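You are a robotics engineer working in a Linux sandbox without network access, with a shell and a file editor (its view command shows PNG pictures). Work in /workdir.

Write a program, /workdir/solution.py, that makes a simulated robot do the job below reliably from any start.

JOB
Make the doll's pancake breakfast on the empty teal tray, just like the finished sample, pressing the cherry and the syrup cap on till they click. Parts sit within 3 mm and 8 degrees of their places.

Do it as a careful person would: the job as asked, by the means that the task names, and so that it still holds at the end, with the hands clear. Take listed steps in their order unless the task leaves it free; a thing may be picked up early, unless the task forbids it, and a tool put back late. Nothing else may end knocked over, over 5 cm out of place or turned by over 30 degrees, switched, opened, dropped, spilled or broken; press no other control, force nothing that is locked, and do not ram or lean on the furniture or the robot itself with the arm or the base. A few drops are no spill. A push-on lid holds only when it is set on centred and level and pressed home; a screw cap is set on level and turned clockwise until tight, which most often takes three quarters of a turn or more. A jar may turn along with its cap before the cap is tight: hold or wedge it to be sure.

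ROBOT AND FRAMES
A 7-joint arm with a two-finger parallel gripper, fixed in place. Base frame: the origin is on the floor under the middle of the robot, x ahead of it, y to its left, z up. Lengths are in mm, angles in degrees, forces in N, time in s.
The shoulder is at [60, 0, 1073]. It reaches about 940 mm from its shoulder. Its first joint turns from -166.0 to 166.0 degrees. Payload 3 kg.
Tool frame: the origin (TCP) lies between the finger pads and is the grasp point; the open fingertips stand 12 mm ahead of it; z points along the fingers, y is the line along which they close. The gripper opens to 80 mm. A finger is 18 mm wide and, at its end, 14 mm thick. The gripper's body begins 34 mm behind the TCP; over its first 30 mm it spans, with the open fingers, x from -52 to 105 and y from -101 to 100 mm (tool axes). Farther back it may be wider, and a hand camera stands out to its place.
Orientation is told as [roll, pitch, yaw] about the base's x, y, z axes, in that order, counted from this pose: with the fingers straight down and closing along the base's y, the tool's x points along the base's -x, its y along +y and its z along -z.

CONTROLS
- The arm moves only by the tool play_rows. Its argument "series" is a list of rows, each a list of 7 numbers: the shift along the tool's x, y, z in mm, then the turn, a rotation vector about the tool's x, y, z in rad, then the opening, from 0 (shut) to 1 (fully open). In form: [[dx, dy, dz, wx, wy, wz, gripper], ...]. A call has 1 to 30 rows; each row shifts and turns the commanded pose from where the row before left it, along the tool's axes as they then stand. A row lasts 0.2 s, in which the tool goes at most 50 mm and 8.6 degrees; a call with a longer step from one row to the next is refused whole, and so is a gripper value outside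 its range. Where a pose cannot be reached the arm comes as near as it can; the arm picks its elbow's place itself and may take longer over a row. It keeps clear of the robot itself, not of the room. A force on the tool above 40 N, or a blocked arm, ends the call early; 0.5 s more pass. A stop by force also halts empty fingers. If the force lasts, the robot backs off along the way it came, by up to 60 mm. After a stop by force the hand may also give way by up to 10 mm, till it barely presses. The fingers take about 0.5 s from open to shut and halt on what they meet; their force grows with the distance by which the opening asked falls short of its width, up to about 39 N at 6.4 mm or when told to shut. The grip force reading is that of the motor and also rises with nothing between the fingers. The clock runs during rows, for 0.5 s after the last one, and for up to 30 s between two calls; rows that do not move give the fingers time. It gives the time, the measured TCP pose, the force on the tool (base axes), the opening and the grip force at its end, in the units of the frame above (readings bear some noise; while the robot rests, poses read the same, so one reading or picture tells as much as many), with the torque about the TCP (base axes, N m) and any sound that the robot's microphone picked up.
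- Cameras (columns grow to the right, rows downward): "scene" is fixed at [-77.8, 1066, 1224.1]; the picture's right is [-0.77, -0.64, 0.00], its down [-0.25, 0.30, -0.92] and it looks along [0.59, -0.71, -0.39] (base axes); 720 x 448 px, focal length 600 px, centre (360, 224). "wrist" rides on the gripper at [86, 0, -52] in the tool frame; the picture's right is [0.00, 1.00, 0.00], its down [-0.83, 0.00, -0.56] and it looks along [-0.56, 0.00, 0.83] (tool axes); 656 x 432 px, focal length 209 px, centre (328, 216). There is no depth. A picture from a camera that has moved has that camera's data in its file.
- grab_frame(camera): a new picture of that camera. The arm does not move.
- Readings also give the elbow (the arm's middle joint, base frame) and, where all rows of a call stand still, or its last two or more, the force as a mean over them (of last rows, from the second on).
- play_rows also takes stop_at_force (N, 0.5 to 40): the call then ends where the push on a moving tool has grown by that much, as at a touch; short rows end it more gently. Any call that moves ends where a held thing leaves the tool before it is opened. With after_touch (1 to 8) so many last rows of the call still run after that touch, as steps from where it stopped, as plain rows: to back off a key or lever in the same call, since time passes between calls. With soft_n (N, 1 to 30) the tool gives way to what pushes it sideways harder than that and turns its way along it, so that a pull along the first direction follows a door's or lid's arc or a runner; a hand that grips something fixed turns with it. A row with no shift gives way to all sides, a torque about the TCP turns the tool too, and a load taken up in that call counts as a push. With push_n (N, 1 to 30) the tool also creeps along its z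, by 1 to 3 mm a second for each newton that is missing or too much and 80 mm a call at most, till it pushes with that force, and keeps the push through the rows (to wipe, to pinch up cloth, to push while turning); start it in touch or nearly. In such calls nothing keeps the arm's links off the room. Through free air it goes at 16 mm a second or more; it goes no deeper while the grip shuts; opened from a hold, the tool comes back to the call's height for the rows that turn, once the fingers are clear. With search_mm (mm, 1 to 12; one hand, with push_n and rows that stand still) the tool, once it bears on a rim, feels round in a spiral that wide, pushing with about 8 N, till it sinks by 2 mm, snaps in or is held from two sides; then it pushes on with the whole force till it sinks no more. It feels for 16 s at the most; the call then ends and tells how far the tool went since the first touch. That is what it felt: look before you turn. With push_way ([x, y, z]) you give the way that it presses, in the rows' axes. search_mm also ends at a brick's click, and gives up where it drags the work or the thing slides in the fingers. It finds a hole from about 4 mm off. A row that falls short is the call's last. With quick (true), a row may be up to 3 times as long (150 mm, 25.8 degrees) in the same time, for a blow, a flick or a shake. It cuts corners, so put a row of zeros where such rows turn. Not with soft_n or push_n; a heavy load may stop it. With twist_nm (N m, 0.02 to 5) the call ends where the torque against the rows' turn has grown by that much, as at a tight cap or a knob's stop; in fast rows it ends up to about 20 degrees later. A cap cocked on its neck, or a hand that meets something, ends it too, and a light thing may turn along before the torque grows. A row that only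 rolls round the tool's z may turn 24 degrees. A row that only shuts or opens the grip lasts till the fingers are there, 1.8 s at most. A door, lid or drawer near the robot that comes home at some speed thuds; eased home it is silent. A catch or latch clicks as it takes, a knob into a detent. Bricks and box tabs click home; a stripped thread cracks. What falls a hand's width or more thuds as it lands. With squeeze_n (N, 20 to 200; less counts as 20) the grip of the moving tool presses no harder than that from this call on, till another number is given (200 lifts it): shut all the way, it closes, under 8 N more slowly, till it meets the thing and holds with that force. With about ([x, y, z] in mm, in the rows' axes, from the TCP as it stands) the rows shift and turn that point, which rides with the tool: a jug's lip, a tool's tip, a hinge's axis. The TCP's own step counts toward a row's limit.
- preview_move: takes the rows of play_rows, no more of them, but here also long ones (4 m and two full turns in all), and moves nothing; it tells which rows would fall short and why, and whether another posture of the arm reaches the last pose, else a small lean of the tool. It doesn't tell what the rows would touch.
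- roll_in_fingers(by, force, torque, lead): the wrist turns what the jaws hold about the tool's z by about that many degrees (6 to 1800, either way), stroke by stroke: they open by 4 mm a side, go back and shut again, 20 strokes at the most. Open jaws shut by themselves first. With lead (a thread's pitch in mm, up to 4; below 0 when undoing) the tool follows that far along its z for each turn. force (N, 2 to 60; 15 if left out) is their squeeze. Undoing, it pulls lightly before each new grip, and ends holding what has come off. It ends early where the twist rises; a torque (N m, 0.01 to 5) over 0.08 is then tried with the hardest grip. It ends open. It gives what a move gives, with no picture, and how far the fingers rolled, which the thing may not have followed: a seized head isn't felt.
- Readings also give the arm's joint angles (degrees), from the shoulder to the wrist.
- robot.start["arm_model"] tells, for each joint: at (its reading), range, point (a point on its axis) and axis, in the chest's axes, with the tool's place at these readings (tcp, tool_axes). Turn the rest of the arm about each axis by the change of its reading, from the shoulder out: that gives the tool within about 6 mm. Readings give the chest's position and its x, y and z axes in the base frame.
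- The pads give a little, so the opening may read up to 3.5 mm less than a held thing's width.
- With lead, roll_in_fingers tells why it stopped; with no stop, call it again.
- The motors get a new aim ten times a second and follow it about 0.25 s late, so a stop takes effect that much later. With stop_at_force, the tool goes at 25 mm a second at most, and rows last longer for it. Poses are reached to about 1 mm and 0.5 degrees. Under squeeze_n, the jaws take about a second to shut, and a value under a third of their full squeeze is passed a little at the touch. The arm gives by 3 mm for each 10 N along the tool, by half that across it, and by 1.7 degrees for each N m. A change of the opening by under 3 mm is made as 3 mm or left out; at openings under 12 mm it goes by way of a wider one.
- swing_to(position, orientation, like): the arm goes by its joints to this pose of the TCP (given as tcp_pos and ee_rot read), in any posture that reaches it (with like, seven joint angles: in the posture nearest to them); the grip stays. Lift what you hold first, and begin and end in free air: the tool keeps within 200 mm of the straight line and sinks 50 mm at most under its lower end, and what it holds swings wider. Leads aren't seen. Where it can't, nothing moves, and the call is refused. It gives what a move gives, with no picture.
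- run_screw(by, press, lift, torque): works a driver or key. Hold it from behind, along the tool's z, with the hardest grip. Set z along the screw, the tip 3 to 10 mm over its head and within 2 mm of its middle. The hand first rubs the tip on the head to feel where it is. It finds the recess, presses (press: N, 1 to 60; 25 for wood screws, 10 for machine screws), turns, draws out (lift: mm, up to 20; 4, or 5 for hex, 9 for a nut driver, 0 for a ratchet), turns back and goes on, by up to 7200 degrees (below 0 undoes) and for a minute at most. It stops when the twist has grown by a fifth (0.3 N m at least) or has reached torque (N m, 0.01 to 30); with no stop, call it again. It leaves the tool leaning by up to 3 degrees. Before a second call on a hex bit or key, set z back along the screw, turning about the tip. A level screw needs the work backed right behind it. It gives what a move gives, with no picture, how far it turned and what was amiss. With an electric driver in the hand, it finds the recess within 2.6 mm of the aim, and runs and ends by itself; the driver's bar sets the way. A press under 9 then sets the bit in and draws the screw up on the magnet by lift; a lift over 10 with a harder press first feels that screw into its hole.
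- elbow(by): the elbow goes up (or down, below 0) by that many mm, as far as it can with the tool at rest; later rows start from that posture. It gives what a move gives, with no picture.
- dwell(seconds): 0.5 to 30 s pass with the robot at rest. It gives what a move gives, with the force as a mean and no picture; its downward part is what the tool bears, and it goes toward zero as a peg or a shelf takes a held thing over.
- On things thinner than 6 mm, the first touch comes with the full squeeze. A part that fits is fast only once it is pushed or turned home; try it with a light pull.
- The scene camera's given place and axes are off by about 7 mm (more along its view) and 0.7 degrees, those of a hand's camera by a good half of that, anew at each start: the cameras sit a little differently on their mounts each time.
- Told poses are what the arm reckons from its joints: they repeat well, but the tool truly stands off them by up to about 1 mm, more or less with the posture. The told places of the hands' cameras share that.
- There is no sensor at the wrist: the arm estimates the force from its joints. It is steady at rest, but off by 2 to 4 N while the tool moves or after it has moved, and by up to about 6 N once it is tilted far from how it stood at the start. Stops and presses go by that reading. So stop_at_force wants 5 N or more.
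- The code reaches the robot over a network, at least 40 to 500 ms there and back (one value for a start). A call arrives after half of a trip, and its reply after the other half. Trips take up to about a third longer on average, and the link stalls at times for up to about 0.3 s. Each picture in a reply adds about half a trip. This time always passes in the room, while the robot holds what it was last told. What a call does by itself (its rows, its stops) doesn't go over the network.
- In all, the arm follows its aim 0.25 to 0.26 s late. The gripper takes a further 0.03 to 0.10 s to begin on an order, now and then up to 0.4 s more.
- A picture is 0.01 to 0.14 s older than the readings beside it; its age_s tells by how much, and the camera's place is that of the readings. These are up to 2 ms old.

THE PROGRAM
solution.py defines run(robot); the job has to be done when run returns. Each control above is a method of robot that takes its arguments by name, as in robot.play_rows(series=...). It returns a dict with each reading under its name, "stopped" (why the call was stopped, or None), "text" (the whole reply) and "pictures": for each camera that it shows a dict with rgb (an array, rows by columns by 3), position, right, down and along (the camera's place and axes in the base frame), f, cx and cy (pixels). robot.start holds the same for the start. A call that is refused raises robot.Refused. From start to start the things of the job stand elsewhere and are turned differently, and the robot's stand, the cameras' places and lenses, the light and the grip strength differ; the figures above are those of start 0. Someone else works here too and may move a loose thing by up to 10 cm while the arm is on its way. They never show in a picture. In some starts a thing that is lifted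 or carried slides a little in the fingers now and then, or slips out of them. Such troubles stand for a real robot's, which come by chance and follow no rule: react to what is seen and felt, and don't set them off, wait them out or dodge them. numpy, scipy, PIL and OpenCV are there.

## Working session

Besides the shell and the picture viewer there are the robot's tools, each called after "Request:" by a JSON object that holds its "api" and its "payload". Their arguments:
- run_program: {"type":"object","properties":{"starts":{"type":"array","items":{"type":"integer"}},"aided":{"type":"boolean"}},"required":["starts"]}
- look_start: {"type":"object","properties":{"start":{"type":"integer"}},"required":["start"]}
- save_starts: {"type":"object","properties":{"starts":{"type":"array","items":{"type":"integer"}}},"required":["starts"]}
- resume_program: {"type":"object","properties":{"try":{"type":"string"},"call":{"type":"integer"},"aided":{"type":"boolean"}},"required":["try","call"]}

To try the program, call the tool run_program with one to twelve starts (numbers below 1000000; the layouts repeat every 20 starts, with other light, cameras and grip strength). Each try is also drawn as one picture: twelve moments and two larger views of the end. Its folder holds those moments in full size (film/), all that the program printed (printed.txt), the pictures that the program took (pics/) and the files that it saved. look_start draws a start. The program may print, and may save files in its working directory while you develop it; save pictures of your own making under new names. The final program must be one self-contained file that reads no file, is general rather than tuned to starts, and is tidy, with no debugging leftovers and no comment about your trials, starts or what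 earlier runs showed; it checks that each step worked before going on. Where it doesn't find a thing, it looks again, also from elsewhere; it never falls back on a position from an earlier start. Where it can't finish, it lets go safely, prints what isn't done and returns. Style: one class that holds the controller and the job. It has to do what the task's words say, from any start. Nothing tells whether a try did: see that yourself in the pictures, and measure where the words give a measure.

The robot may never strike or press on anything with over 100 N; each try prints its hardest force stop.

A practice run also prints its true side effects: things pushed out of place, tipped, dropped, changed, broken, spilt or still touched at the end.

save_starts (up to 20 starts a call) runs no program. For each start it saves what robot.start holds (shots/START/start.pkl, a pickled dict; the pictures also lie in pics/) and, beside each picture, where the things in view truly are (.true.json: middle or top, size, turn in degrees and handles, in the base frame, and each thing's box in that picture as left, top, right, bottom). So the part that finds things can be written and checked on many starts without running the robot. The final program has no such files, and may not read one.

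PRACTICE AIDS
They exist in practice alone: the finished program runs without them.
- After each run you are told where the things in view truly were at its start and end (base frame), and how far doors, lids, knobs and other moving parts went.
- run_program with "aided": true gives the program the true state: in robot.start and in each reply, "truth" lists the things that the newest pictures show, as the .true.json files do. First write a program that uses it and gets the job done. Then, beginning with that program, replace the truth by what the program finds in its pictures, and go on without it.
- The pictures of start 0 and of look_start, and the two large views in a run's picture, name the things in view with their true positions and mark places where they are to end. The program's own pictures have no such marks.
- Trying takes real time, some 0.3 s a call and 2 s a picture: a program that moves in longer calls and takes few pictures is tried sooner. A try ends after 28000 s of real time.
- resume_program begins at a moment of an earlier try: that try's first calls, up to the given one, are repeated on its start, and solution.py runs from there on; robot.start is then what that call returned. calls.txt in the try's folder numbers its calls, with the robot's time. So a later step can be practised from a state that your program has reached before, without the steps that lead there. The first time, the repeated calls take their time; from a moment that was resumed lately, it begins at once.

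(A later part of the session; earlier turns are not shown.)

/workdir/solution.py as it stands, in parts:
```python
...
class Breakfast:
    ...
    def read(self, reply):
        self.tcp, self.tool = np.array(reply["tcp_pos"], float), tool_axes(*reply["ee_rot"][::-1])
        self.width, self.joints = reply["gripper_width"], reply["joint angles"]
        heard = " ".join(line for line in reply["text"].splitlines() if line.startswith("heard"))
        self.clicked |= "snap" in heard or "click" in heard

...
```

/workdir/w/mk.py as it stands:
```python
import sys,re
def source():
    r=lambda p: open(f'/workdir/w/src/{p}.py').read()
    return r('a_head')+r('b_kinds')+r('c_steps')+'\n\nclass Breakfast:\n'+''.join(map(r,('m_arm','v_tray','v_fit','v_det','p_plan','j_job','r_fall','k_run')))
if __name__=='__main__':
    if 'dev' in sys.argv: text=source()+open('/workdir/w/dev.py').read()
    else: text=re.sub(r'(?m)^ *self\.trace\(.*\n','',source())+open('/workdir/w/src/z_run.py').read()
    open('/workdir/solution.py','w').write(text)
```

```bash
cd /workdir/w; sed -n 780,1060p ../solution.py
```

```text
        views = [self.look_down(on_tray(self.tray, (u, v, 0)), 230) for u, v in spots]
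        if not self.samples:
            trays = [fit for view in views for fit in self.seek_tray(view, self.tray[2])
                     if np.linalg.norm(fit[1][:2] - self.tray[:2]) > TRAY_SIZE[1]]
            self.samples = [max(trays, key=lambda fit: fit[2])[1]] if trays else []
        self.note(views)
        self.clutter = self.carve(views)

    def things(self):
        """The kind and foot of every part whose place is known."""
        return ([(part.kind, part.foot) for part in self.loose]
                + [(step.kind, on_tray(self.tray, step.seat)) for step in self.placed]
                + [(step.kind, on_tray(sample, step.seat)) for sample in self.samples for step in STEPS])

    def carve(self, views):
        """Points high enough to meet the hand's body that look wooden from every side."""
        points = on_tray(self.tray, np.mgrid[-500:560:6, -300:260:6, 38:90:10].reshape(3, -1).T)
        seen, wooden = np.zeros(len(points)), np.zeros(len(points))
        for view in views:
            free, pixels = view.free.copy(), self.project(view, points).reshape(-1, 6, 2)
            for kind, foot in self.things():
                ends = np.vstack([circle(0, 0, kind.radius + 3, z, 12)[0] for z in (0, kind.height + 2)])
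                cv2.fillConvexPoly(free, cv2.convexHull(np.int32(self.project(view, foot + ends))), 0)
            red, green, blue = self.sample(view.rgb, pixels, cv2.INTER_LINEAR).reshape(-1, 3).T
            shown = self.sample(free, pixels, cv2.INTER_NEAREST).ravel() > 0
            seen += shown
            wooden += shown & (green > 1.3 * blue + 2) & (red > 1.1 * green)
        return points[(seen >= 2) & (wooden > 0.8 * seen)]

    def on_a_tray(self, foot):
        return any((np.abs(in_tray(tray, foot)[:2]) < TRAY_SIZE / 2 + 4).all() for tray in [self.tray, *self.samples])

    def note(self, views, centre=None):
        """Brings the list of loose parts up to date with what the views show."""
        for part in self.loose:
            if sum(self.shows(view, part.kind, part.foot) for view in views) >= 2:
                part.foot, score = self.rate(views, part.kind, part.foot)
                part.score = max(score, part.score) if score > 0.3 else 0
        found = [part for part in self.detect(views, self.tray[2], centre) if not self.on_a_tray(part.foot)]
        self.loose = self.distinct(self.loose + found)

    def known(self, kind):
        """The surest loose part of a kind, or None; the table is searched again if none is known."""
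        for spots in (None, *SEARCHES):
            if spots:
                self.survey(spots)
            parts = [part for part in self.loose if part.kind is kind]
            if parts:
                return max(parts, key=lambda part: part.score)
        return None

    def missing(self, kind):
        """Whether fewer loose parts of a kind are known than are still needed."""
        return (sum(part.kind is kind for part in self.loose)
                < sum(step.kind is kind for step in STEPS if step not in self.placed))

    def forget(self, part):
        self.loose = [other for other in self.loose if other is not part]

    # ------------------------------------------------------------------ taking a part

    def approach(self, step, part):
        """Brings the open hand over a part and measures it afresh; returns it and where to grip."""
        kind = step.kind
        spin = self.label_error(part.views, part.foot)[0] if kind is BOTTLE else None
        plan = self.plan_grasp(part, on_tray(self.tray, step.seat), spin)
        axes, spot, earlier = tool_axes(*plan.attitude), part.foot, part.views
        self.rise()
        self.straighten()
        self.opening = 2 * kind.radius + 10
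        above = np.r_[spot[:2], self.tray[2] + TRAVEL]
        aside = 60 * axes[:, 1] * np.sign(axes[:, 1] @ (self.tcp - spot) + 0.1)
        views = [self.look_from(above + aside + (axes @ CAMERA) * UP, [plan.attitude])]
        self.move(above)
        self.move(spot + 68 * UP)
        views.append(self.look())
        self.note(views, spot)
        parts = [part for part in self.loose if part.kind is kind and np.linalg.norm(part.foot - spot) < 10]
        if not parts:
            raise Trouble(f"the {kind.name} is not where it was seen")
        part = parts[0]
        part.foot, _ = self.rate(views, kind, part.foot)
        if self.rate([view for view in views if self.shows(view, kind, part.foot)][-1:], kind, part.foot)[1] < 0.3:
            self.forget(part)
            raise Trouble(f"the {kind.name} does not show clearly")
        if self.clearance(self.obstacles(part), part.foot + plan.offset, axes,
                          self.hand_boxes(self.opening)) < min(plan.room - 1, 3):
            raise Trouble(f"something stands too near the {kind.name}")
        part.views = views + earlier
        self.tried.append(plan.attitude[0])
        return part, part.foot + plan.offset

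    def grip(self, kind, foot, position):
        """Brings the open fingers down to a position and shuts them on the part with this foot."""
        self.move(position + (kind.height - kind.tip + 6) * UP)
        if self.lower(position + 5 * UP, 3) > 2:
            raise Trouble(f"the fingers met something beside the {kind.name}")
        self.lower(position, 1)
        self.set_fingers(0)
        self.held = SimpleNamespace(kind=kind, foot=(foot - self.tcp) @ self.tool * [1, 0, 1],
                                    pitch=self.bearing[1], yaw=None)
        if not self.holding():
            self.release()
            raise Trouble(f"the fingers missed the {kind.name}")

    def pick(self, step, part):
        part, position = self.approach(step, part)
        self.grip(step.kind, part.foot, position)
        self.forget(part)
        if not self.on_a_tray(part.foot):
            self.cleared.append(part.foot.copy())
        if step.kind is BOTTLE:
            self.held.yaw = self.bearing[0] + self.label_error([self.look()] + part.views, part.foot)[0]

    # ------------------------------------------------------------------ placing it

    def lower(self, goal, step=1.5):
        """Goes down to a goal or till something firm is met; returns the height that is left."""
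        for _ in range(5):
            before = self.tcp[2]
            if not self.move(goal, step=step, touch=TOUCH) or self.tcp[2] > before - 1.2 or self.tcp[2] < goal[2] + 3:
                break
        return self.tcp[2] - goal[2]

    def ferry(self, goal, attitude):
        """Takes the held part to a goal of the TCP or above it, climbing only where the way demands it."""
        kind, points = self.held.kind, self.obstacles()
        around = np.array([[-kind.radius, kind.radius]] * 2 + [[-kind.height, 0]]) + self.held.foot[:, None]
        boxes = np.concatenate([self.hand_boxes(self.width), [around]])
        way = [(place, axes, self.near(points, place))
               for place, axes in self.path(np.r_[goal[:2], self.aim[2]], *attitude, 12)]
        tallest = max([RIM_TOP + 1] + [part.kind.height for part in self.loose])
        lowest = max(self.aim[2], self.tray[2] + tallest + 10 - tool_axes(*attitude)[2] @ self.held.foot)

        def free_run(height):
            """How many poses of the way follow one another in the clear at a height."""
            return next((count for count, (place, axes, others) in enumerate(way)
                         if self.clearance(others, np.r_[place[:2], height], axes, boxes) < 9), len(way))

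        high = max(lowest, goal[2])
        while free_run(high) < len(way) and high < self.tray[2] + TRAVEL + 12:
            high += 8
        stages = [(height, free_run(height) - 2) for height in np.arange(lowest, high - 15, 8)]
        low, count = max(stages, key=lambda stage: (high - stage[0]) * stage[1], default=(high, 0))
        if count > 2:
            place, axes, _ = way[count]
            self.move(np.r_[self.aim[:2], low], step=15)
            self.move(np.r_[place[:2], low], tool_angles(axes)[:2], step=30)
            return self.ferry(goal, attitude)
        if high > self.aim[2] + 1:
            self.move(np.r_[self.aim[:2], high], step=15)
        self.move(np.r_[goal[:2], high], attitude, step=30)

    def carry(self, foot, attitude):
        """Carries the held part's foot to a place."""
        goal = foot - tool_axes(*attitude) @ self.held.foot
        self.ferry(goal, attitude)
        if self.aim[2] > goal[2] + 1:
            self.move(goal, step=15)

    def skirt(self, twist):
        """Takes the held part round the tray to the plate's side, so that it passes over no placed part."""
        for u, v in SKIRT:
            spot = on_tray(self.tray, (u, v, 40))
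            attitude = (self.heading(spot) + twist, self.held.pitch)
            if in_tray(self.tray, self.aim)[0] > u + 20 and not self.strain(spot, tool_axes(*attitude)):
                self.ferry(spot, attitude)

    def release(self):
        kind, self.held = self.held.kind, None
        self.set_fingers(2 * kind.radius + 8)
        self.move(self.aim + 20 * UP, step=8)

    def put_down(self):
        """Sets the held part down on the table, on the roomiest spot that a part was taken from."""
        kind, points = self.held.kind, self.obstacles()
        spot = max(self.cleared, key=lambda spot: min(110, np.linalg.norm((points - spot)[:, :2], axis=1).min())
                   - 0.3 * max(0, abs(np.linalg.norm((spot - self.shoulder)[:2]) - 550) - 90)
                   - 0.02 * np.linalg.norm(spot - self.tcp))
        attitude = self.plan_release(spot, yaw=self.held.yaw).attitude
        self.carry(spot + 22 * UP, attitude)
        self.lower(spot - tool_axes(*attitude) @ self.held.foot - 2.5 * UP)
        self.release()
        self.loose.append(SimpleNamespace(kind=kind, foot=spot.copy(), score=0.5, views=[]))

    def hover(self, step):
        """Carries the held part over its seat; returns how to let go of it and the tray's pose from there."""
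        depth = step.entry - step.seat[2]
        for _ in range(3):
            seat = on_tray(self.tray, step.seat)
            plan = self.plan_release(seat, (0,) if step.click else np.arange(0, depth - 3, 1.0), self.held.yaw)
            if plan.room < -1:
                raise Trouble(f"the hand has no room at the seat of the {step.kind.name}")
            if step.entry == SPINDLE_TOP:
                self.skirt(self.twist(seat, plan.attitude[0]))
            self.carry(seat + (depth + 14) * UP, plan.attitude)
            tray, marks = self.fit_tray(self.look(), self.tray)
            if marks > 40 and np.linalg.norm(tray[:2] - self.tray[:2]) < (4 if marks > 100 else 2.5):
                return plan, self.tray + np.clip((marks - 80) / 60, 0, 1) * (tray - self.tray) * [1, 1, 0, 1]
            self.follow_tray()
        raise Trouble("the tray does not show where it stood")

    def place(self, step):
        kind, depth = step.kind, step.entry - step.seat[2]
        plan, tray = self.hover(step)
        axes = tool_axes(*plan.attitude)
        ringed = step.seat[2] == TRAY_FLOOR  # a part that bears on a ring's wall cants in the fingers
        for nudge in [NUDGES[max(0, self.misses - 1)] / 2] if ringed else NUDGES:
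            goal = on_tray(tray, step.seat) + turn(plan.attitude[0])[:, :2] @ nudge - axes @ self.held.foot
            self.clicked = False
            self.move(goal + (depth + 8) * UP, step=3)
            self.lower(goal + (plan.lift if kind.soft and plan.lift else -1.5) * UP)
            left = self.tcp[2] - goal[2]
            if self.clicked or left < max(depth - 3, plan.lift + 1.5):
                break
            self.move(self.aim + 4 * UP, step=3)
        else:
            self.misses += 1
            raise Trouble(f"the {kind.name} does not go onto its seat")
        for force in (12, 18):
            if step.click and not self.clicked:
                self.move(np.r_[self.aim[:2], goal[2] - 8], step=1, touch=force)
                self.move(np.r_[self.aim[:2], self.tcp[2]])
        self.release()
        if step.click and not self.clicked:
            self.press(on_tray(tray, step.seat) + kind.height * UP)
        self.rise(step.seat[2] + 75)

    def press(self, top):
        """Presses on a part's top with the shut fingertips till it clicks."""
        self.move(top + 24 * UP, (self.bearing[0], 0), step=10)
        self.set_fingers(0)
        self.lower(top + 13 * UP)
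        for force in (12, 20, 28):
            if not self.clicked:
                self.move(top + 2 * UP, step=1, touch=force)
        self.move(top + 24 * UP, step=5)
        self.opening = 40.0

    def seated(self, step):
        """The foot of the part on a step's seat; None if it does not show there from any side."""
        seat = on_tray(self.tray, step.seat)
        for twist in (None, -45, 135):
            if twist is not None:
                self.rise()
                self.move(np.r_[seat[:2], self.tray[2] + TRAVEL + step.seat[2] / 2], (self.heading(seat) + twist, 0))
            view = self.look()
            tray, marks = self.fit_tray(view, self.tray)
            foot, score = self.rate([view], step.kind._replace(channel=None), on_tray(tray, step.seat))
            off = in_tray(tray, foot) - step.seat
            if marks > 100 and np.linalg.norm(tray[:2] - self.tray[:2]) > 1.5:
                self.tray = np.r_[tray[:2], self.tray[2], tray[3]]
            if score > 0.3 and np.linalg.norm(off) < 3:
                return foot
        return None

    def check(self, step):
        """Makes sure that the part just let go sits on its seat, has clicked and faces the right way."""
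        if step.kind is EGG:
            waist = on_tray(self.tray, step.seat) + FALLEN[EGG].waist * UP
            posture = self.posture(self.look_round(waist + 66 * UP), EGG, waist, (0, 22, 38))
            if posture.lean and posture.score > 0.6:
                posture.waist[2] = waist[2]
                self.take_tilted(EGG, posture, [0], 13.2, 6)
                raise Trouble("the egg leans in its cup")
        foot = self.seated(step)
        if foot is None:
            raise Trouble(f"the {step.kind.name} does not show on its seat")
        if step.click and not self.clicked:
            self.press(foot + step.kind.height * UP)
            if not self.clicked:
                raise Trouble(f"the {step.kind.name} did not click")
        if step.kind is BOTTLE:
            views = []
            for side in (0, 180, 90, -90):
                self.move(self.aim, (self.tray[3] + LABEL_BEARING + 180 + side, 0))
                views.append(self.look())
                foot, _ = self.rate(views, BOTTLE, foot)
                error, shown = self.label_error(views, foot)
                if shown > 0.6:
                    break
```

```bash
cd /workdir/w; sed -n 1060,1320p ../solution.py
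```

```text
                    break
            if abs(error) > 5:
                self.loose.append(SimpleNamespace(kind=BOTTLE, foot=foot, score=1.0, views=views))
                raise Trouble("the bottle's label faces the wrong way")

    # ------------------------------------------------------------------ parts that lean or lie

    def look_round(self, position):
        """Turns the hand round at a position and takes a picture from each of four sides."""
        views = []
        for twist in sorted((-90, 0, 90, 180), reverse=bool(self.twist(position, self.bearing[0]) > 45)):
            attitude = (self.heading(position) + twist, 0)
            self.move(self.within_reach(position, tool_axes(*attitude)), attitude)
            views.append(self.look())
        return views

    def look_closely(self, spot):
        """Pictures of a spot from four sides, taken from as low as the spindle allows."""
        self.rise()
        self.straighten()
        self.move(np.r_[spot[:2], self.aim[2]])
        height = 105 if np.linalg.norm(in_tray(self.tray, spot)[:2] - SPINDLE) < 150 else 80
        return self.look_round(spot + height * UP)

    def posture(self, views, kind, waist, leans):
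        """Tries a part at these leans towards every bearing; returns the fit that matches best."""
        shape, height, fits = FALLEN[kind].shape._replace(channel=None), FALLEN[kind].waist, []
        for lean in leans:
            for bearing in range(0, 360, 400 // lean) if lean else [0]:
                axes = turn(bearing, lean)
                foot, _, share = self.fit_part(views, shape, waist - height * axes[:, 2], axes, (8, 8, 1), (9, 5, 2))
                fits.append(SimpleNamespace(score=share + 0.05 * (lean == 0), lean=lean, bearing=bearing,
                                            foot=foot, waist=foot + height * axes[:, 2]))
        best = max(fits, key=lambda fit: fit.score)
        return best

    def astray(self, kind, foot):
        """Whether a place is clear of all parts that are known."""
        return all(np.linalg.norm((foot - other)[:2]) > 0.8 * (kind.radius + other_kind.radius)
                   for other_kind, other in self.things())

    def patches(self, views, shape, spot, levels):
        """Places near a spot, on one of these levels, at which several views show a shape's colour."""
        feet = np.array([foot for view in views for level in levels
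                         for foot in self.blobs(view, shape, self.tray[2] + level)
                         if np.linalg.norm((foot - spot)[:2]) < 130 and self.off_tint(view, shape, foot) < 0.3])
        while len(feet):
            mates = np.linalg.norm((feet - feet[:, None]) * [1, 1, 10], axis=2) < 10
            group = feet[mates[mates.sum(axis=1).argmax()]]
            if len(group) < 2:
                return
            yield group.mean(axis=0)
            feet = feet[np.linalg.norm((feet - group.mean(axis=0)) * [1, 1, 1.3], axis=1) > 12]

    def find_perched(self, views, kind, spot):
        """A flat part that rests on other things near a spot, level or not, or None."""
        half, parts = kind.height / 2, []
        known = np.array([foot + other.height / 2 * UP for other, foot in self.things()])
        for rough in self.patches(views, FLAT[kind], spot, range(2, 66, 8)):
            for axes in [turn(), *(turn(bearing, 40) for bearing in range(0, 360, 90))]:
                foot, axes, score = self.fit_part(views, FLAT[kind], rough + half * (UP - axes[:, 2]), axes,
                                                  (10, 10, 10, 40, 40), (12, 9, 6, 3, 2))
                middle = foot + half * axes[:, 2]
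                if np.linalg.norm(known - middle, axis=1).min() > 7:
                    parts.append(SimpleNamespace(kind=kind, foot=middle - half * UP, score=score,
                                                 slope=axes[:, 2] * [1, 1, 0]))
        return max((part for part in parts if part.score > 0.5), key=lambda part: part.score, default=None)

    def take_perched(self, part):
        """Grips a flat part as it rests, across its level width as far as there is room."""
        plan = self.plan_grasp(part, part.foot, None, part.slope)
        if plan.room < -2:
            raise Trouble(f"there is no room to take the {part.kind.name}")
        self.opening = 2 * part.kind.radius + 10
        self.rise()
        self.move(np.r_[part.foot[:2], self.aim[2]], plan.attitude)
        self.tried.append(plan.attitude[0])
        self.grip(part.kind, part.foot - part.kind.radius * np.linalg.norm(part.slope) * UP, part.foot + plan.offset)

    def find_fallen(self, views, kind, spot):
        """The posture of a part that lies on its side near a spot, or None."""
        ball = FALLEN[kind].shape._replace(profile=((kind.radius, kind.radius),))
        fits = [self.posture(views, kind, foot + kind.radius * UP, [FALLEN[kind].lean])
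                for level in (0, TRAY_FLOOR + 1) for foot in self.patches(views, ball, spot, [level])
                if self.on_a_tray(foot) == bool(level) and self.astray(kind, foot)]
        for fit in sorted((fit for fit in fits if fit.score > 0.4), key=lambda fit: -fit.score)[:3]:
            fit = self.posture(self.look_closely(fit.waist), kind, fit.waist, [0, fit.lean])
            if fit.lean and fit.score > 0.5:
                return fit
        return None

    def take_tilted(self, kind, posture, pitches=(PITCHES[0], -25, 0, 44, PITCHES[1]), depth=9, spare=10):
        """Grips a part that leans or lies, its waist depth ahead of the TCP, the fingers opened spare wider.

        Returns whether putting it down will stand it up. If the hand has no room to
        pitch that far, the part is taken as it lies, to be laid down turned.
        """
        self.opening = 2 * kind.radius + spare
        points, boxes, plans = self.near(self.obstacles(), posture.waist), self.hand_boxes(self.opening), []
        for yaw, way in ((posture.bearing + 180, 1), (posture.bearing, -1)):
            for pitch in pitches if TWISTS[0] <= self.twist(posture.waist, yaw) <= TWISTS[-1] else ():
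                axes, upright = tool_axes(yaw, pitch), pitch + way * posture.lean
                position, reached = posture.waist - depth * axes[:, 2], np.clip(upright, *PITCHES)
                room, short = self.clearance(points, position, axes, boxes), abs(upright - reached)
                cost = (0.5 * short if short < 26 else 30) + 0.1 * abs(pitch) + 8 * max(0, 4 - room)
                plans.append(SimpleNamespace(cost=cost + 2 * self.strain(position, axes), room=room, stands=short < 26,
                                             attitude=(yaw, pitch), position=position, reached=reached))
        plan = min(plans, key=lambda plan: plan.cost)
        if plan.room < -2:
            raise Trouble(f"there is no room to take the {kind.name}")
        self.rise()
        self.move(np.r_[plan.position[:2], self.aim[2]], plan.attitude)
        self.grip(kind, posture.foot if plan.stands else posture.waist - kind.radius * UP, plan.position)
        if plan.stands:
            self.held.pitch = plan.reached
        else:
            self.held.yaw = plan.attitude[0] + 90
        return plan.stands

    def find_hole(self, views, middle):
        """The cherry's lean and bearing as told by the darkest spot on it, and how dark that is."""
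        angles = np.mgrid[70:181:5, 0:360:5].reshape(2, -1).T
        holes = Rotation.from_euler("yz", angles, degrees=True).apply(-UP)
        dark, weight = np.zeros(len(holes)), np.full(len(holes), 0.1)
        for view in views:
            red = np.uint8(np.clip(view.rgb[..., 0], 5, 255))
            shade = np.float32(np.maximum(0, 1 - red / cv2.medianBlur(red, 13)))
            ray = self.camera(view)[0] - middle
            facing = np.maximum(0, holes @ ray / np.linalg.norm(ray) - 0.4)
            dark += facing * self.sample(shade, self.project(view, middle + 6 * holes)[None])[0]
            weight += facing
        return *angles[(dark / weight).argmax()], (dark / weight).max()

    def check_cherry(self, cherry):
        """Makes sure that the cherry stands on its hole; if not, takes it so that putting it down turns it."""
        half = CHERRY.height / 2
        views = self.look_closely(cherry.foot + half * UP)
        waist = self.rate(views, CHERRY, cherry.foot)[0] + half * UP
        lean, bearing, dark = self.find_hole(views, waist)
        if dark > 0.3 or self.misses > 1:  # a hole that faces a little downward shows only faintly
            lean = lean if lean < 113 else max(lean - 100, 30)  # from farther over it takes two turns
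            foot = waist - half * turn(bearing, lean)[:, 2]
            self.misses = 0
            self.forget(cherry)
            self.take_tilted(CHERRY, SimpleNamespace(lean=lean, bearing=bearing, waist=waist, foot=foot))
            raise Trouble("the cherry has rolled over")

    def rescue(self, kind, spot):
        """Seeks a part round the spot where it was lost, on the tray too, and sets it right if it leans or lies."""
        self.rise()
        self.straighten()
        views = self.look_round(np.r_[spot[:2], self.tray[2] + TRAVEL])
        self.note(views, spot)
        if self.missing(kind):
            self.loose += self.distinct([
                part for level in TRAY_FLOOR + np.array([0, 2, 4])
                for part in self.detect(views, self.tray[2] + level, spot, [kind])
                if part.score > 0.6 and self.on_a_tray(part.foot) and self.astray(kind, part.foot)])
        if self.missing(kind) and kind in FLAT:
            part = self.find_perched(views, kind, spot)
            if part:
                self.take_perched(part)
                self.put_down()
        elif self.missing(kind) and kind in FALLEN:
            posture = self.find_fallen(views, kind, spot)
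            if posture:
                stands = self.take_tilted(kind, posture)
                self.put_down()
                if not stands:
                    self.mishaps[kind].append(self.loose.pop().foot)

    # ------------------------------------------------------------------ the job

    def recover(self, trouble):
        """Tells what went wrong, and leaves the hand empty and clear."""
        print(trouble)
        for last in (False, False, True):
            try:
                self.bearing = tool_angles(self.aim_axes)[:2]
                if self.held:
                    self.put_down()
                return self.rise()
            except (Trouble, self.robot.Refused):
                if last:
                    raise

    def due(self, step):
        """Whether a step is still to do and all that lies under its part is there."""
        return step not in self.placed and all(
            other in self.placed for other in STEPS[:STEPS.index(step)] if other.seat[:2] == step.seat[:2])

    def build(self, step):
        """Brings a part onto its seat; after a mishap it begins anew."""
        self.tried, self.misses = [], 0
        for _ in range(7):
            try:
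                part = self.known(step.kind)
                if part is None:
                    return print(f"no {step.kind.name} was found")
                if step.kind is CHERRY and self.mishaps[CHERRY]:
                    self.check_cherry(part)
                self.pick(step, part)
                self.place(step)
                self.check(step)
                return self.placed.append(step)
            except (Trouble, self.robot.Refused) as trouble:
                spot = self.tcp
                self.mishaps[step.kind].append(spot)
                self.recover(trouble)
                if self.on_a_tray(spot):  # there a lost part would be in the way
                    self.retrieve(step)

    def retrieve(self, step):
        """Goes back to where things went wrong with a missing part, till it stands again."""
        spots = self.mishaps[step.kind]
        for _ in range(4):
            if spots and self.missing(step.kind):
                try:
                    self.rescue(step.kind, spots.pop())
                except (Trouble, self.robot.Refused) as trouble:
                    spots.append(self.tcp)
                    self.recover(trouble)

    def finish(self):
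        """Lets go of what is still held, takes the hand away and tells what is not done."""
        try:
            if self.held:
                self.lower(np.r_[self.aim[:2], self.tray[2] + 14])
                self.release()
            if self.tray is not None:
                self.rise(200)
        except (Trouble, self.robot.Refused) as trouble:
            print(trouble)
        missing = [step.kind.name for step in STEPS if step not in self.placed]
        print("Not done: " + ", ".join(missing) if missing else "The breakfast is made.")

    def run(self):
        try:
            self.find_tray()
            self.feel_height()
            self.survey(SEARCHES[0])
            for task in (self.build, self.retrieve, self.build, self.retrieve, self.build):
                for step in filter(self.due, STEPS):
                    task(step)
        except (Trouble, self.robot.Refused) as trouble:
            print(trouble)
        self.finish()


def run(robot):
    Breakfast(robot).run()
```

```bash
cd /workdir/w; grep -n "self.trace" src/*.py | cut -c1-170; cat > lint.py <<'EOF'
import ast,collections
src=open('/workdir/solution.py').read(); t=ast.parse(src)
names=collections.Counter(); attrs=collections.Counter()
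for n in ast.walk(t):
    if isinstance(n,ast.Name) and isinstance(n.ctx,ast.Load): names[n.id]+=1
    if isinstance(n,ast.Attribute) and isinstance(n.ctx,ast.Load): attrs[n.attr]+=1
for n in t.body:
    if isinstance(n,ast.FunctionDef) and not names[n.name]: print('unused fn',n.name)
    if isinstance(n,ast.Assign):
        for x in ast.walk(n.targets[0]):
            if isinstance(x,ast.Name) and isinstance(x.ctx,ast.Store) and not names[x.id]: print('unused const',x.id)
    if isinstance(n,ast.ClassDef):
        for f in n.body:
            if isinstance(f,ast.FunctionDef):
                if not attrs[f.name] and f.name!='__init__': print('unused method',f.name)
                loads={x.id for x in ast.walk(f) if isinstance(x,ast.Name) and isinstance(x.ctx,ast.Load)}
                for x in ast.walk(f):
                    if isinstance(x,ast.Name) and isinstance(x.ctx,ast.Store) and x.id not in loads and x.id!='_': print('unused var',f.name,x.id)
                    if isinstance(x,ast.arg) and x.arg not in loads: print('unused arg',f.name,x.arg)
                    if isinstance(x,ast.Attribute) and isinstance(x.ctx,ast.Store) and not attrs[x.attr]: print('unused attr',f.name,x.attr)
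EOF
python lint.py
```

```text
src/j_job.py:90:        self.trace("near", foot=part.foot, kind=kind, scores=[self.rate([view], kind, part.foot)[1] for view in views])
src/j_job.py:206:            self.trace("hover", step=step, plan=plan, tray=tray, marks=marks)
src/j_job.py:223:            self.trace("down", left=left, clicked=self.clicked)
src/j_job.py:233:                self.trace("press", left=self.tcp[2] - goal[2], clicked=self.clicked)
src/j_job.py:248:                self.trace("top press", left=self.tcp[2] - top[2] - 12, clicked=self.clicked)
src/j_job.py:265:            self.trace("check", off=off, score=score, marks=marks, clicked=self.clicked)
src/j_job.py:293:                self.trace("label", error=error, shown=shown)
src/k_run.py:7:        self.trace("trouble", text=str(trouble))
src/r_fall.py:31:        self.trace("posture", kind=kind, best=best, first=fits[0].score, other=max([0] + [fit.score for fit in fits if fit.lean and (not best.lean or abs
src/r_fall.py:64:        self.trace("perched", parts=sorted(parts, key=lambda part: -part.score)[:3], n=len(parts))
src/r_fall.py:107:        self.trace("tilted", plan=plan)
src/r_fall.py:139:        self.trace("hole", lean=lean, bearing=bearing, dark=dark, waist=waist)
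src/v_tray.py:216:        self.trace("felt", error=error, touched=touched)
```

```bash
cd /workdir/w; cp -r src src_v9; python - <<'EOF'
import re
p='src/r_fall.py'; s=open(p).read()
s=re.sub(r'        best = max\(fits, key=lambda fit: fit.score\)\n        self.trace\("posture".*\n        return best\n','        return max(fits, key=lambda fit: fit.score)\n',s)
open(p,'w').write(s)
EOF
python mk.py; python -m py_compile ../solution.py; python lint.py; grep -n "return max(fits" ../solution.py; grep -c trace ../solution.py; cp ../solution.py final_a.py
```

```text
1093:        return max(fits, key=lambda fit: fit.score)
0
```

Request:
{"api": "run_program", "payload": {"starts": [9000,9021,9042,9063,9084,9105,9126,9147,9168,9189]}}

```text
start 9000: the program ran to its end; ended at 886 s after 463 calls; force stops 0; side effects: stamp was pushed out of place; picture: runs/050_start9000/film.png
truly, at the start (base frame, mm): doll breakfast tray middle [558.0, 474.0, 799.0], turned -45.0 degrees; large foam pancake middle [490.0, 646.0, 764.0], turned -106.0 degrees; large foam pancake middle [628.0, 289.0, 764.0], turned -2.0 degrees; medium foam pancake middle [815.0, 321.0, 764.0], turned -119.0 degrees; medium foam pancake middle [374.0, 487.0, 764.0], turned -23.0 degrees; small foam pancake middle [683.0, 366.0, 764.0], turned -90.0 degrees; small foam pancake middle [488.0, 303.0, 764.0], turned -147.0 degrees; foam cream swirl middle [431.0, 390.0, 765.0], turned 100.0 degrees; toy strawberry middle [404.0, 432.0, 770.0], turned 134.0 degrees; toy strawberry middle [450.0, 563.0, 770.0], turned -163.0 degrees; toy strawberry middle [762.0, 129.0, 770.0], turned 131.0 degrees; doll egg cup middle [678.0, 230.0, 770.0], turned 130.0 degrees; toy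 egg middle [591.0, 235.0, 771.0], turned -69.0 degrees; toy juice tumbler middle [862.0, 215.0, 776.0], turned 95.0 degrees; toy syrup bottle middle [535.0, 343.0, 781.0], turned 75.0 degrees; toy cherry middle [309.0, 511.0, 768.0], turned 112.0 degrees
truly, at the end (base frame, mm): doll breakfast tray middle [560.0, 438.0, 799.0], turned -45.0 degrees; large foam pancake middle [521.0, 477.0, 777.0], turned -120.0 degrees; large foam pancake middle [521.0, 477.0, 785.0], turned 43.0 degrees; medium foam pancake middle [521.0, 477.0, 793.0], turned -130.0 degrees; medium foam pancake middle [521.0, 477.0, 801.0], turned -15.0 degrees; small foam pancake middle [521.0, 477.0, 817.0], turned -77.0 degrees; small foam pancake middle [521.0, 477.0, 809.0], turned -100.0 degrees; foam cream swirl middle [520.0, 478.0, 826.0], turned 138.0 degrees; toy strawberry middle [537.0, 399.0, 781.0], turned -99.0 degrees; toy strawberry middle [589.0, 348.0, 781.0], turned 50.0 degrees; toy strawberry middle [564.0, 373.0, 781.0], turned 13.0 degrees; doll egg cup middle [597.0, 404.0, 779.0], turned 92.0 degrees; toy egg middle [597.0, 404.0, 791.0], turned -169.0 degrees; toy juice tumbler middle [647.0, 407.0, 785.0], turned -100.0 degrees; toy syrup bottle middle [600.0, 455.0, 790.0], turned -48.0 degrees; toy cherry middle [521.0, 477.0, 840.0], turned 129.0 degrees
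the syrup bottle does not go onto its seat
the bottle's label faces the wrong way
The breakfast is made.

start 9021: the program ran to its end; ended at 656 s after 404 calls; force stops 0; side effects: none; picture: runs/050_start9021/film.png
truly, at the start (base frame, mm): doll breakfast tray middle [417.0, 545.0, 799.0], turned -45.0 degrees; large foam pancake middle [295.0, 659.0, 764.0], turned -52.0 degrees; large foam pancake middle [641.0, 364.0, 764.0], turned 105.0 degrees; medium foam pancake middle [672.0, 239.0, 764.0], turned -117.0 degrees; medium foam pancake middle [197.0, 562.0, 764.0], turned -46.0 degrees; small foam pancake middle [571.0, 410.0, 764.0], turned -38.0 degrees; small foam pancake middle [395.0, 398.0, 764.0], turned -35.0 degrees; foam cream swirl middle [271.0, 523.0, 765.0], turned 102.0 degrees; toy strawberry middle [522.0, 424.0, 770.0], turned 130.0 degrees; toy strawberry middle [415.0, 345.0, 770.0], turned 28.0 degrees; toy strawberry middle [471.0, 396.0, 770.0], turned -63.0 degrees; doll egg cup middle [592.0, 218.0, 770.0], turned 21.0 degrees; toy egg middle [379.0, 449.0, 771.0], turned 67.0 degrees; toy juice tumbler middle [315.0, 456.0, 776.0], turned 128.0 degrees; toy syrup bottle middle [716.0, 296.0, 781.0], turned -10.0 degrees; toy cherry middle [115.0, 632.0, 768.0], turned -72.0 degrees
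truly, at the end (base frame, mm): doll breakfast tray middle [417.0, 545.0, 799.0], turned -45.0 degrees; large foam pancake middle [378.0, 584.0, 785.0], turned -48.0 degrees; large foam pancake middle [378.0, 584.0, 777.0], turned 149.0 degrees; medium foam pancake middle [378.0, 584.0, 793.0], turned -57.0 degrees; medium foam pancake middle [378.0, 584.0, 801.0], turned -53.0 degrees; small foam pancake middle [378.0, 584.0, 809.0], turned 4.0 degrees; small foam pancake middle [378.0, 584.0, 817.0], turned -11.0 degrees; foam cream swirl middle [378.0, 584.0, 826.0], turned 139.0 degrees; toy strawberry middle [421.0, 480.0, 781.0], turned -34.0 degrees; toy strawberry middle [446.0, 455.0, 781.0], turned -114.0 degrees; toy strawberry middle [394.0, 506.0, 781.0], turned 75.0 degrees; doll egg cup middle [454.0, 512.0, 779.0], turned -18.0 degrees; toy egg middle [454.0, 511.0, 791.0], turned -36.0 degrees; toy juice tumbler middle [505.0, 514.0, 785.0], turned 6.0 degrees; toy syrup bottle middle [457.0, 563.0, 790.0], turned -46.0 degrees; toy cherry middle [378.0, 584.0, 840.0], turned -76.0 degrees
The breakfast is made.

start 9042: the program ran to its end; ended at 773 s after 432 calls; force stops 0; side effects: none; picture: runs/050_start9042/film.png
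truly, at the start (base frame, mm): doll breakfast tray middle [488.0, 333.0, 799.0], turned -45.0 degrees; large foam pancake middle [360.0, 435.0, 764.0], turned -46.0 degrees; large foam pancake middle [701.0, 56.0, 764.0], turned -134.0 degrees; medium foam pancake middle [767.0, 105.0, 764.0], turned -141.0 degrees; medium foam pancake middle [305.0, 316.0, 764.0], turned -75.0 degrees; small foam pancake middle [548.0, 164.0, 764.0], turned 120.0 degrees; small foam pancake middle [433.0, 185.0, 764.0], turned -110.0 degrees; foam cream swirl middle [377.0, 298.0, 765.0], turned 64.0 degrees; toy strawberry middle [377.0, 222.0, 770.0], turned 109.0 degrees; toy strawberry middle [597.0, 140.0, 770.0], turned -43.0 degrees; toy strawberry middle [426.0, 257.0, 770.0], turned -138.0 degrees; doll egg cup middle [636.0, 70.0, 770.0], turned 134.0 degrees; toy egg middle [557.0, 43.0, 771.0], turned -128.0 degrees; toy juice tumbler middle [713.0, 181.0, 776.0], turned -150.0 degrees; toy syrup bottle middle [798.0, 14.0, 781.0], turned -165.0 degrees; toy cherry middle [186.0, 378.0, 768.0], turned -124.0 degrees
truly, at the end (base frame, mm): doll breakfast tray middle [487.0, 333.0, 799.0], turned -45.0 degrees; large foam pancake middle [448.0, 372.0, 785.0], turned -22.0 degrees; large foam pancake middle [448.0, 371.0, 777.0], turned -63.0 degrees; medium foam pancake middle [448.0, 371.0, 793.0], turned -71.0 degrees; medium foam pancake middle [448.0, 372.0, 801.0], turned -47.0 degrees; small foam pancake middle [448.0, 372.0, 809.0], turned -180.0 degrees; small foam pancake middle [448.0, 372.0, 817.0], turned -48.0 degrees; foam cream swirl middle [448.0, 372.0, 826.0], turned 119.0 degrees; toy strawberry middle [465.0, 294.0, 781.0], turned -118.0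 degrees; toy strawberry middle [491.0, 268.0, 781.0], turned -131.0 degrees; toy strawberry middle [517.0, 243.0, 781.0], turned 91.0 degrees; doll egg cup middle [524.0, 299.0, 779.0], turned 120.0 degrees; toy egg middle [525.0, 298.0, 791.0], turned 150.0 degrees; toy juice tumbler middle [575.0, 302.0, 785.0], turned 134.0 degrees; toy syrup bottle middle [528.0, 350.0, 790.0], turned -44.0 degrees; toy cherry middle [448.0, 372.0, 840.0], turned -120.0 degrees
the syrup bottle does not show clearly
The breakfast is made.

start 9063: the program ran to its end; ended at 963 s after 453 calls; force stops 0; side effects: none; picture: runs/050_start9063/film.png
truly, at the start (base frame, mm): doll breakfast tray middle [419.0, 478.0, 799.0], turned -46.0 degrees; large foam pancake middle [285.0, 582.0, 764.0], turned -32.0 degrees; large foam pancake middle [423.0, 299.0, 764.0], turned -25.0 degrees; medium foam pancake middle [578.0, 300.0, 764.0], turned 26.0 degrees; medium foam pancake middle [267.0, 406.0, 764.0], turned 121.0 degrees; small foam pancake middle [702.0, 285.0, 764.0], turned 53.0 degrees; small foam pancake middle [507.0, 323.0, 764.0], turned -132.0 degrees; foam cream swirl middle [351.0, 321.0, 765.0], turned -43.0 degrees; toy strawberry middle [198.0, 461.0, 770.0], turned -90.0 degrees; toy strawberry middle [350.0, 623.0, 770.0], turned -168.0 degrees; toy strawberry middle [556.0, 369.0, 770.0], turned 124.0 degrees; doll egg cup middle [568.0, 145.0, 770.0], turned 90.0 degrees; toy egg middle [716.0, 124.0, 771.0], turned -124.0 degrees; toy juice tumbler middle [494.0, 231.0, 776.0], turned 53.0 degrees; toy syrup bottle middle [646.0, 261.0, 781.0], turned -19.0 degrees; toy cherry middle [335.0, 413.0, 768.0], turned -26.0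 degrees
truly, at the end (base frame, mm): doll breakfast tray middle [389.0, 474.0, 799.0], turned -47.0 degrees; large foam pancake middle [351.0, 514.0, 785.0], turned -20.0 degrees; large foam pancake middle [351.0, 514.0, 777.0], turned 17.0 degrees; medium foam pancake middle [351.0, 513.0, 801.0], turned 75.0 degrees; medium foam pancake middle [351.0, 514.0, 793.0], turned -164.0 degrees; small foam pancake middle [351.0, 514.0, 809.0], turned 103.0 degrees; small foam pancake middle [351.0, 514.0, 817.0], turned -95.0 degrees; foam cream swirl middle [350.0, 514.0, 826.0], turned 16.0 degrees; toy strawberry middle [365.0, 435.0, 781.0], turned 98.0 degrees; toy strawberry middle [416.0, 383.0, 781.0], turned 64.0 degrees; toy strawberry middle [390.0, 409.0, 781.0], turned -1.0 degrees; doll egg cup middle [425.0, 440.0, 779.0], turned 54.0 degrees; toy egg middle [425.0, 439.0, 791.0], turned 145.0 degrees; toy juice tumbler middle [476.0, 441.0, 785.0], turned -14.0 degrees; toy syrup bottle middle [429.0, 490.0, 790.0], turned -43.0 degrees; toy cherry middle [351.0, 514.0, 840.0], turned -109.0 degrees
The breakfast is made.

start 9084: the program ran to its end; ended at 720 s after 414 calls; force stops 0; side effects: none; picture: runs/050_start9084/film.png
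truly, at the start (base frame, mm): doll breakfast tray middle [382.0, 439.0, 799.0], turned -45.0 degrees; large foam pancake middle [300.0, 583.0, 764.0], turned -30.0 degrees; large foam pancake middle [619.0, 46.0, 764.0], turned 35.0 degrees; medium foam pancake middle [377.0, 229.0, 764.0], turned 138.0 degrees; medium foam pancake middle [213.0, 505.0, 764.0], turned 54.0 degrees; small foam pancake middle [517.0, 331.0, 764.0], turned -69.0 degrees; small foam pancake middle [446.0, 172.0, 764.0], turned 36.0 degrees; foam cream swirl middle [198.0, 384.0, 765.0], turned -79.0 degrees; toy strawberry middle [453.0, 271.0, 770.0], turned -35.0 degrees; toy strawberry middle [273.0, 309.0, 770.0], turned 145.0 degrees; toy strawberry middle [253.0, 409.0, 770.0], turned 52.0 degrees; doll egg cup middle [650.0, 258.0, 770.0], turned -177.0 degrees; toy egg middle [683.0, 182.0, 771.0], turned 34.0 degrees; toy juice tumbler middle [547.0, 203.0, 776.0], turned 3.0 degrees; toy syrup bottle middle [678.0, 92.0, 781.0], turned -76.0 degrees; toy cherry middle [145.0, 482.0, 768.0], turned -87.0 degrees
truly, at the end (base frame, mm): doll breakfast tray middle [381.0, 439.0, 799.0], turned -45.0 degrees; large foam pancake middle [342.0, 478.0, 785.0], turned 2.0 degrees; large foam pancake middle [342.0, 478.0, 777.0], turned 109.0 degrees; medium foam pancake middle [342.0, 478.0, 801.0], turned -169.0 degrees; medium foam pancake middle [343.0, 478.0, 793.0], turned 59.0 degrees; small foam pancake middle [342.0, 477.0, 817.0], turned -16.0 degrees; small foam pancake middle [342.0, 478.0, 809.0], turned 90.0 degrees; foam cream swirl middle [342.0, 477.0, 826.0], turned -76.0 degrees; toy strawberry middle [359.0, 399.0, 781.0], turned 115.0 degrees; toy strawberry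 middle [411.0, 350.0, 781.0], turned -6.0 degrees; toy strawberry middle [385.0, 375.0, 781.0], turned -89.0 degrees; doll egg cup middle [418.0, 406.0, 779.0], turned 142.0 degrees; toy egg middle [418.0, 405.0, 791.0], turned -58.0 degrees; toy juice tumbler middle [469.0, 408.0, 785.0], turned -80.0 degrees; toy syrup bottle middle [420.0, 457.0, 790.0], turned -44.0 degrees; toy cherry middle [343.0, 478.0, 840.0], turned -87.0 degrees
The breakfast is made.

start 9105: the program ran to its end; ended at 668 s after 414 calls; force stops 0; side effects: none; picture: runs/050_start9105/film.png
truly, at the start (base frame, mm): doll breakfast tray middle [577.0, 457.0, 799.0], turned -45.0 degrees; large foam pancake middle [454.0, 404.0, 764.0], turned -66.0 degrees; large foam pancake middle [584.0, 254.0, 764.0], turned -50.0 degrees; medium foam pancake middle [722.0, 197.0, 764.0], turned -125.0 degrees; medium foam pancake middle [436.0, 549.0, 764.0], turned 0.0 degrees; small foam pancake middle [876.0, 252.0, 764.0], turned -84.0 degrees; small foam pancake middle [816.0, 76.0, 764.0], turned -14.0 degrees; foam cream swirl middle [486.0, 614.0, 765.0], turned -72.0 degrees; toy strawberry middle [497.0, 304.0, 770.0], turned 166.0 degrees; toy strawberry middle [687.0, 354.0, 770.0], turned -28.0 degrees; toy strawberry middle [544.0, 340.0, 770.0], turned -31.0 degrees; doll egg cup middle [853.0, 163.0, 770.0], turned 121.0 degrees; toy egg middle [715.0, 281.0, 771.0], turned 80.0 degrees; toy juice tumbler middle [758.0, 113.0, 776.0], turned 179.0 degrees; toy syrup bottle middle [648.0, 321.0, 781.0], turned -91.0 degrees; toy cherry middle [407.0, 473.0, 768.0], turned 34.0 degrees
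truly, at the end (base frame, mm): doll breakfast tray middle [577.0, 458.0, 799.0], turned -45.0 degrees; large foam pancake middle [538.0, 496.0, 785.0], turned -31.0 degrees; large foam pancake middle [538.0, 497.0, 777.0], turned 5.0 degrees; medium foam pancake middle [538.0, 496.0, 793.0], turned -62.0 degrees; medium foam pancake middle [539.0, 496.0, 801.0], turned 4.0 degrees; small foam pancake middle [539.0, 496.0, 817.0], turned -138.0 degrees; small foam pancake middle [538.0, 496.0, 809.0], turned 59.0 degrees; foam cream swirl middle [539.0, 496.0, 826.0], turned -108.0 degrees; toy strawberry middle [556.0, 419.0, 781.0], turned -49.0 degrees; toy strawberry middle [607.0, 368.0, 781.0], turned 166.0 degrees; toy strawberry middle [581.0, 393.0, 781.0], turned -165.0 degrees; doll egg cup middle [614.0, 424.0, 779.0], turned -57.0 degrees; toy egg middle [614.0, 425.0, 791.0], turned -21.0 degrees; toy juice tumbler middle [665.0, 427.0, 785.0], turned 110.0 degrees; toy syrup bottle middle [617.0, 475.0, 790.0], turned -47.0 degrees; toy cherry middle [538.0, 496.0, 840.0], turned 87.0 degrees
The breakfast is made.

start 9126: the program ran to its end; ended at 875 s after 438 calls; force stops 0; side effects: none; picture: runs/050_start9126/film.png
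truly, at the start (base frame, mm): doll breakfast tray middle [577.0, 471.0, 799.0], turned -45.0 degrees; large foam pancake middle [417.0, 556.0, 764.0], turned -45.0 degrees; large foam pancake middle [748.0, 187.0, 764.0], turned -45.0 degrees; medium foam pancake middle [766.0, 279.0, 764.0], turned -114.0 degrees; medium foam pancake middle [415.0, 409.0, 764.0], turned -44.0 degrees; small foam pancake middle [878.0, 244.0, 764.0], turned 39.0 degrees; small foam pancake middle [689.0, 339.0, 764.0], turned -99.0 degrees; foam cream swirl middle [516.0, 370.0, 765.0], turned 55.0 degrees; toy strawberry middle [642.0, 290.0, 770.0], turned -8.0 degrees; toy strawberry middle [510.0, 600.0, 770.0], turned -14.0 degrees; toy strawberry middle [683.0, 228.0, 770.0], turned -44.0 degrees; doll egg cup middle [535.0, 273.0, 770.0], turned 32.0 degrees; toy egg middle [483.0, 285.0, 771.0], turned 101.0 degrees; toy juice tumbler middle [896.0, 182.0, 776.0], turned -34.0 degrees; toy syrup bottle middle [700.0, 149.0, 781.0], turned -168.0 degrees; toy cherry middle [464.0, 619.0, 768.0], turned -171.0 degrees
truly, at the end (base frame, mm): doll breakfast tray middle [577.0, 471.0, 799.0], turned -45.0 degrees; large foam pancake middle [538.0, 510.0, 777.0], turned -13.0 degrees; large foam pancake middle [538.0, 510.0, 785.0], turned 22.0 degrees; medium foam pancake middle [538.0, 510.0, 801.0], turned -74.0 degrees; medium foam pancake middle [538.0, 510.0, 793.0], turned -20.0 degrees; small foam pancake middle [538.0, 510.0, 809.0], turned -13.0 degrees; small foam pancake middle [538.0, 510.0, 817.0], turned -48.0 degrees; foam cream swirl middle [538.0, 510.0, 826.0], turned 102.0 degrees; toy strawberry middle [581.0, 407.0, 781.0], turned -142.0 degrees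; toy strawberry middle [606.0, 381.0, 781.0], turned 157.0 degrees; toy strawberry middle [555.0, 432.0, 781.0], turned 115.0 degrees; doll egg cup middle [615.0, 437.0, 779.0], turned -14.0 degrees; toy egg middle [614.0, 437.0, 791.0], turned -11.0 degrees; toy juice tumbler middle [665.0, 440.0, 785.0], turned 85.0 degrees; toy syrup bottle middle [617.0, 489.0, 790.0], turned -45.0 degrees; toy cherry middle [538.0, 510.0, 840.0], turned 178.0 degrees
the bottle's label faces the wrong way
The breakfast is made.

start 9147: the program ran to its end; ended at 752 s after 411 calls; force stops 0; side effects: none; picture: runs/050_start9147/film.png
truly, at the start (base frame, mm): doll breakfast tray middle [453.0, 438.0, 799.0], turned -45.0 degrees; large foam pancake middle [335.0, 557.0, 764.0], turned -88.0 degrees; large foam pancake middle [426.0, 300.0, 764.0], turned -48.0 degrees; medium foam pancake middle [672.0, 228.0, 764.0], turned 20.0 degrees; medium foam pancake middle [258.0, 471.0, 764.0], turned -38.0 degrees; small foam pancake middle [762.0, 186.0, 764.0], turned -21.0 degrees; small foam pancake middle [587.0, 127.0, 764.0], turned 70.0 degrees; foam cream swirl middle [368.0, 369.0, 765.0], turned -38.0 degrees; toy strawberry middle [561.0, 184.0, 770.0], turned 46.0 degrees; toy strawberry middle [494.0, 202.0, 770.0], turned 15.0 degrees; toy strawberry middle [546.0, 273.0, 770.0], turned 42.0 degrees; doll egg cup middle [305.0, 366.0, 770.0], turned 56.0 degrees; toy egg middle [471.0, 242.0, 771.0], turned -92.0 degrees; toy juice tumbler middle [621.0, 340.0, 776.0], turned -151.0 degrees; toy syrup bottle middle [636.0, 86.0, 781.0], turned -54.0 degrees; toy cherry middle [413.0, 601.0, 768.0], turned 111.0 degrees
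truly, at the end (base frame, mm): doll breakfast tray middle [453.0, 438.0, 799.0], turned -45.0 degrees; large foam pancake middle [413.0, 478.0, 785.0], turned -68.0 degrees; large foam pancake middle [414.0, 478.0, 777.0], turned -5.0 degrees; medium foam pancake middle [414.0, 478.0, 801.0], turned 78.0 degrees; medium foam pancake middle [414.0, 478.0, 793.0], turned -22.0 degrees; small foam pancake middle [414.0, 477.0, 809.0], turned 41.0 degrees; small foam pancake middle [414.0, 477.0, 817.0], turned 143.0 degrees; foam cream swirl middle [414.0, 477.0, 826.0], turned 16.0 degrees; toy strawberry middle [430.0, 399.0, 781.0], turned -155.0 degrees; toy strawberry middle [456.0, 374.0, 781.0], turned -118.0 degrees; toy strawberry middle [482.0, 348.0, 781.0], turned -124.0 degrees; doll egg cup middle [489.0, 404.0, 779.0], turned -17.0 degrees; toy egg middle [489.0, 405.0, 791.0], turned 161.0 degrees; toy juice tumbler middle [541.0, 406.0, 785.0], turned 119.0 degrees; toy syrup bottle middle [493.0, 456.0, 790.0], turned -47.0 degrees; toy cherry middle [414.0, 477.0, 840.0], turned 26.0 degrees
The breakfast is made.

start 9168: the program ran to its end; ended at 679 s after 407 calls; force stops 0; side effects: none; picture: runs/050_start9168/film.png
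truly, at the start (base frame, mm): doll breakfast tray middle [495.0, 389.0, 799.0], turned -42.0 degrees; large foam pancake middle [392.0, 544.0, 764.0], turned -73.0 degrees; large foam pancake middle [516.0, 191.0, 764.0], turned -45.0 degrees; medium foam pancake middle [755.0, 125.0, 764.0], turned -148.0 degrees; medium foam pancake middle [275.0, 418.0, 764.0], turned -6.0 degrees; small foam pancake middle [698.0, 189.0, 764.0], turned -152.0 degrees; small foam pancake middle [768.0, 228.0, 764.0], turned 156.0 degrees; foam cream swirl middle [472.0, 239.0, 765.0], turned 109.0 degrees; toy strawberry middle [585.0, 279.0, 770.0], turned -48.0 degrees; toy strawberry middle [656.0, 284.0, 770.0], turned 36.0 degrees; toy strawberry middle [381.0, 267.0, 770.0], turned -179.0 degrees; doll egg cup middle [638.0, 34.0, 770.0], turned -48.0 degrees; toy egg middle [415.0, 333.0, 771.0], turned 73.0 degrees; toy juice tumbler middle [725.0, 52.0, 776.0], turned -42.0 degrees; toy syrup bottle middle [582.0, 166.0, 781.0], turned -157.0 degrees; toy cherry middle [359.0, 319.0, 768.0], turned -165.0 degrees
truly, at the end (base frame, mm): doll breakfast tray middle [495.0, 389.0, 799.0], turned -42.0 degrees; large foam pancake middle [455.0, 427.0, 785.0], turned -38.0 degrees; large foam pancake middle [455.0, 427.0, 777.0], turned 15.0 degrees; medium foam pancake middle [455.0, 427.0, 793.0], turned -73.0 degrees; medium foam pancake middle [455.0, 427.0, 801.0], turned 22.0 degrees; small foam pancake middle [455.0, 426.0, 809.0], turned -101.0 degrees; small foam pancake middle [455.0, 426.0, 817.0], turned -113.0 degrees; foam cream swirl middle [455.0, 426.0, 826.0], turned 167.0 degrees; toy strawberry middle [502.0, 325.0, 781.0], turned 130.0 degrees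; toy strawberry middle [529.0, 302.0, 781.0], turned -95.0 degrees; toy strawberry middle [476.0, 350.0, 781.0], turned -37.0 degrees; doll egg cup middle [534.0, 357.0, 779.0], turned 36.0 degrees; toy egg middle [534.0, 357.0, 791.0], turned -27.0 degrees; toy juice tumbler middle [585.0, 363.0, 785.0], turned -102.0 degrees; toy syrup bottle middle [534.0, 409.0, 790.0], turned -40.0 degrees; toy cherry middle [455.0, 426.0, 840.0], turned -129.0 degrees
The breakfast is made.

start 9189: the program ran to its end; ended at 672 s after 415 calls; force stops 0; side effects: none; picture: runs/050_start9189/film.png
truly, at the start (base frame, mm): doll breakfast tray middle [488.0, 403.0, 799.0], turned -45.0 degrees; large foam pancake middle [300.0, 430.0, 764.0], turned -65.0 degrees; large foam pancake middle [810.0, 163.0, 764.0], turned -72.0 degrees; medium foam pancake middle [616.0, 254.0, 764.0], turned 43.0 degrees; medium foam pancake middle [375.0, 281.0, 764.0], turned -102.0 degrees; small foam pancake middle [722.0, 41.0, 764.0], turned 147.0 degrees; small foam pancake middle [474.0, 213.0, 764.0], turned 19.0 degrees; foam cream swirl middle [351.0, 365.0, 765.0], turned -83.0 degrees; toy strawberry middle [539.0, 192.0, 770.0], turned -136.0 degrees; toy strawberry middle [446.0, 295.0, 770.0], turned -20.0 degrees; toy strawberry middle [649.0, 216.0, 770.0], turned -22.0 degrees; doll egg cup middle [594.0, 105.0, 770.0], turned -23.0 degrees; toy egg middle [661.0, 131.0, 771.0], turned 67.0 degrees; toy juice tumbler middle [593.0, 193.0, 776.0], turned -134.0 degrees; toy syrup bottle middle [693.0, 266.0, 781.0], turned 64.0 degrees; toy cherry middle [184.0, 523.0, 768.0], turned 93.0 degrees
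truly, at the end (base frame, mm): doll breakfast tray middle [488.0, 403.0, 799.0], turned -45.0 degrees; large foam pancake middle [449.0, 442.0, 785.0], turned -46.0 degrees; large foam pancake middle [449.0, 442.0, 777.0], turned -12.0 degrees; medium foam pancake middle [449.0, 442.0, 801.0], turned 102.0 degrees; medium foam pancake middle [449.0, 442.0, 793.0], turned -73.0 degrees; small foam pancake middle [449.0, 442.0, 809.0], turned -134.0 degrees; small foam pancake middle [449.0, 442.0, 817.0], turned 76.0 degrees; foam cream swirl middle [449.0, 442.0, 826.0], turned -55.0 degrees; toy strawberry middle [491.0, 339.0, 781.0], turned 105.0 degrees; toy strawberry middle [517.0, 314.0, 781.0], turned -159.0 degrees; toy strawberry middle [466.0, 365.0, 781.0], turned 113.0 degrees; doll egg cup middle [524.0, 369.0, 779.0], turned -50.0 degrees; toy egg middle [525.0, 370.0, 791.0], turned -21.0 degrees; toy juice tumbler middle [576.0, 373.0, 785.0], turned 148.0 degrees; toy syrup bottle middle [528.0, 421.0, 790.0], turned -46.0 degrees; toy cherry middle [449.0, 442.0, 840.0], turned 98.0 degrees
The breakfast is made.
```

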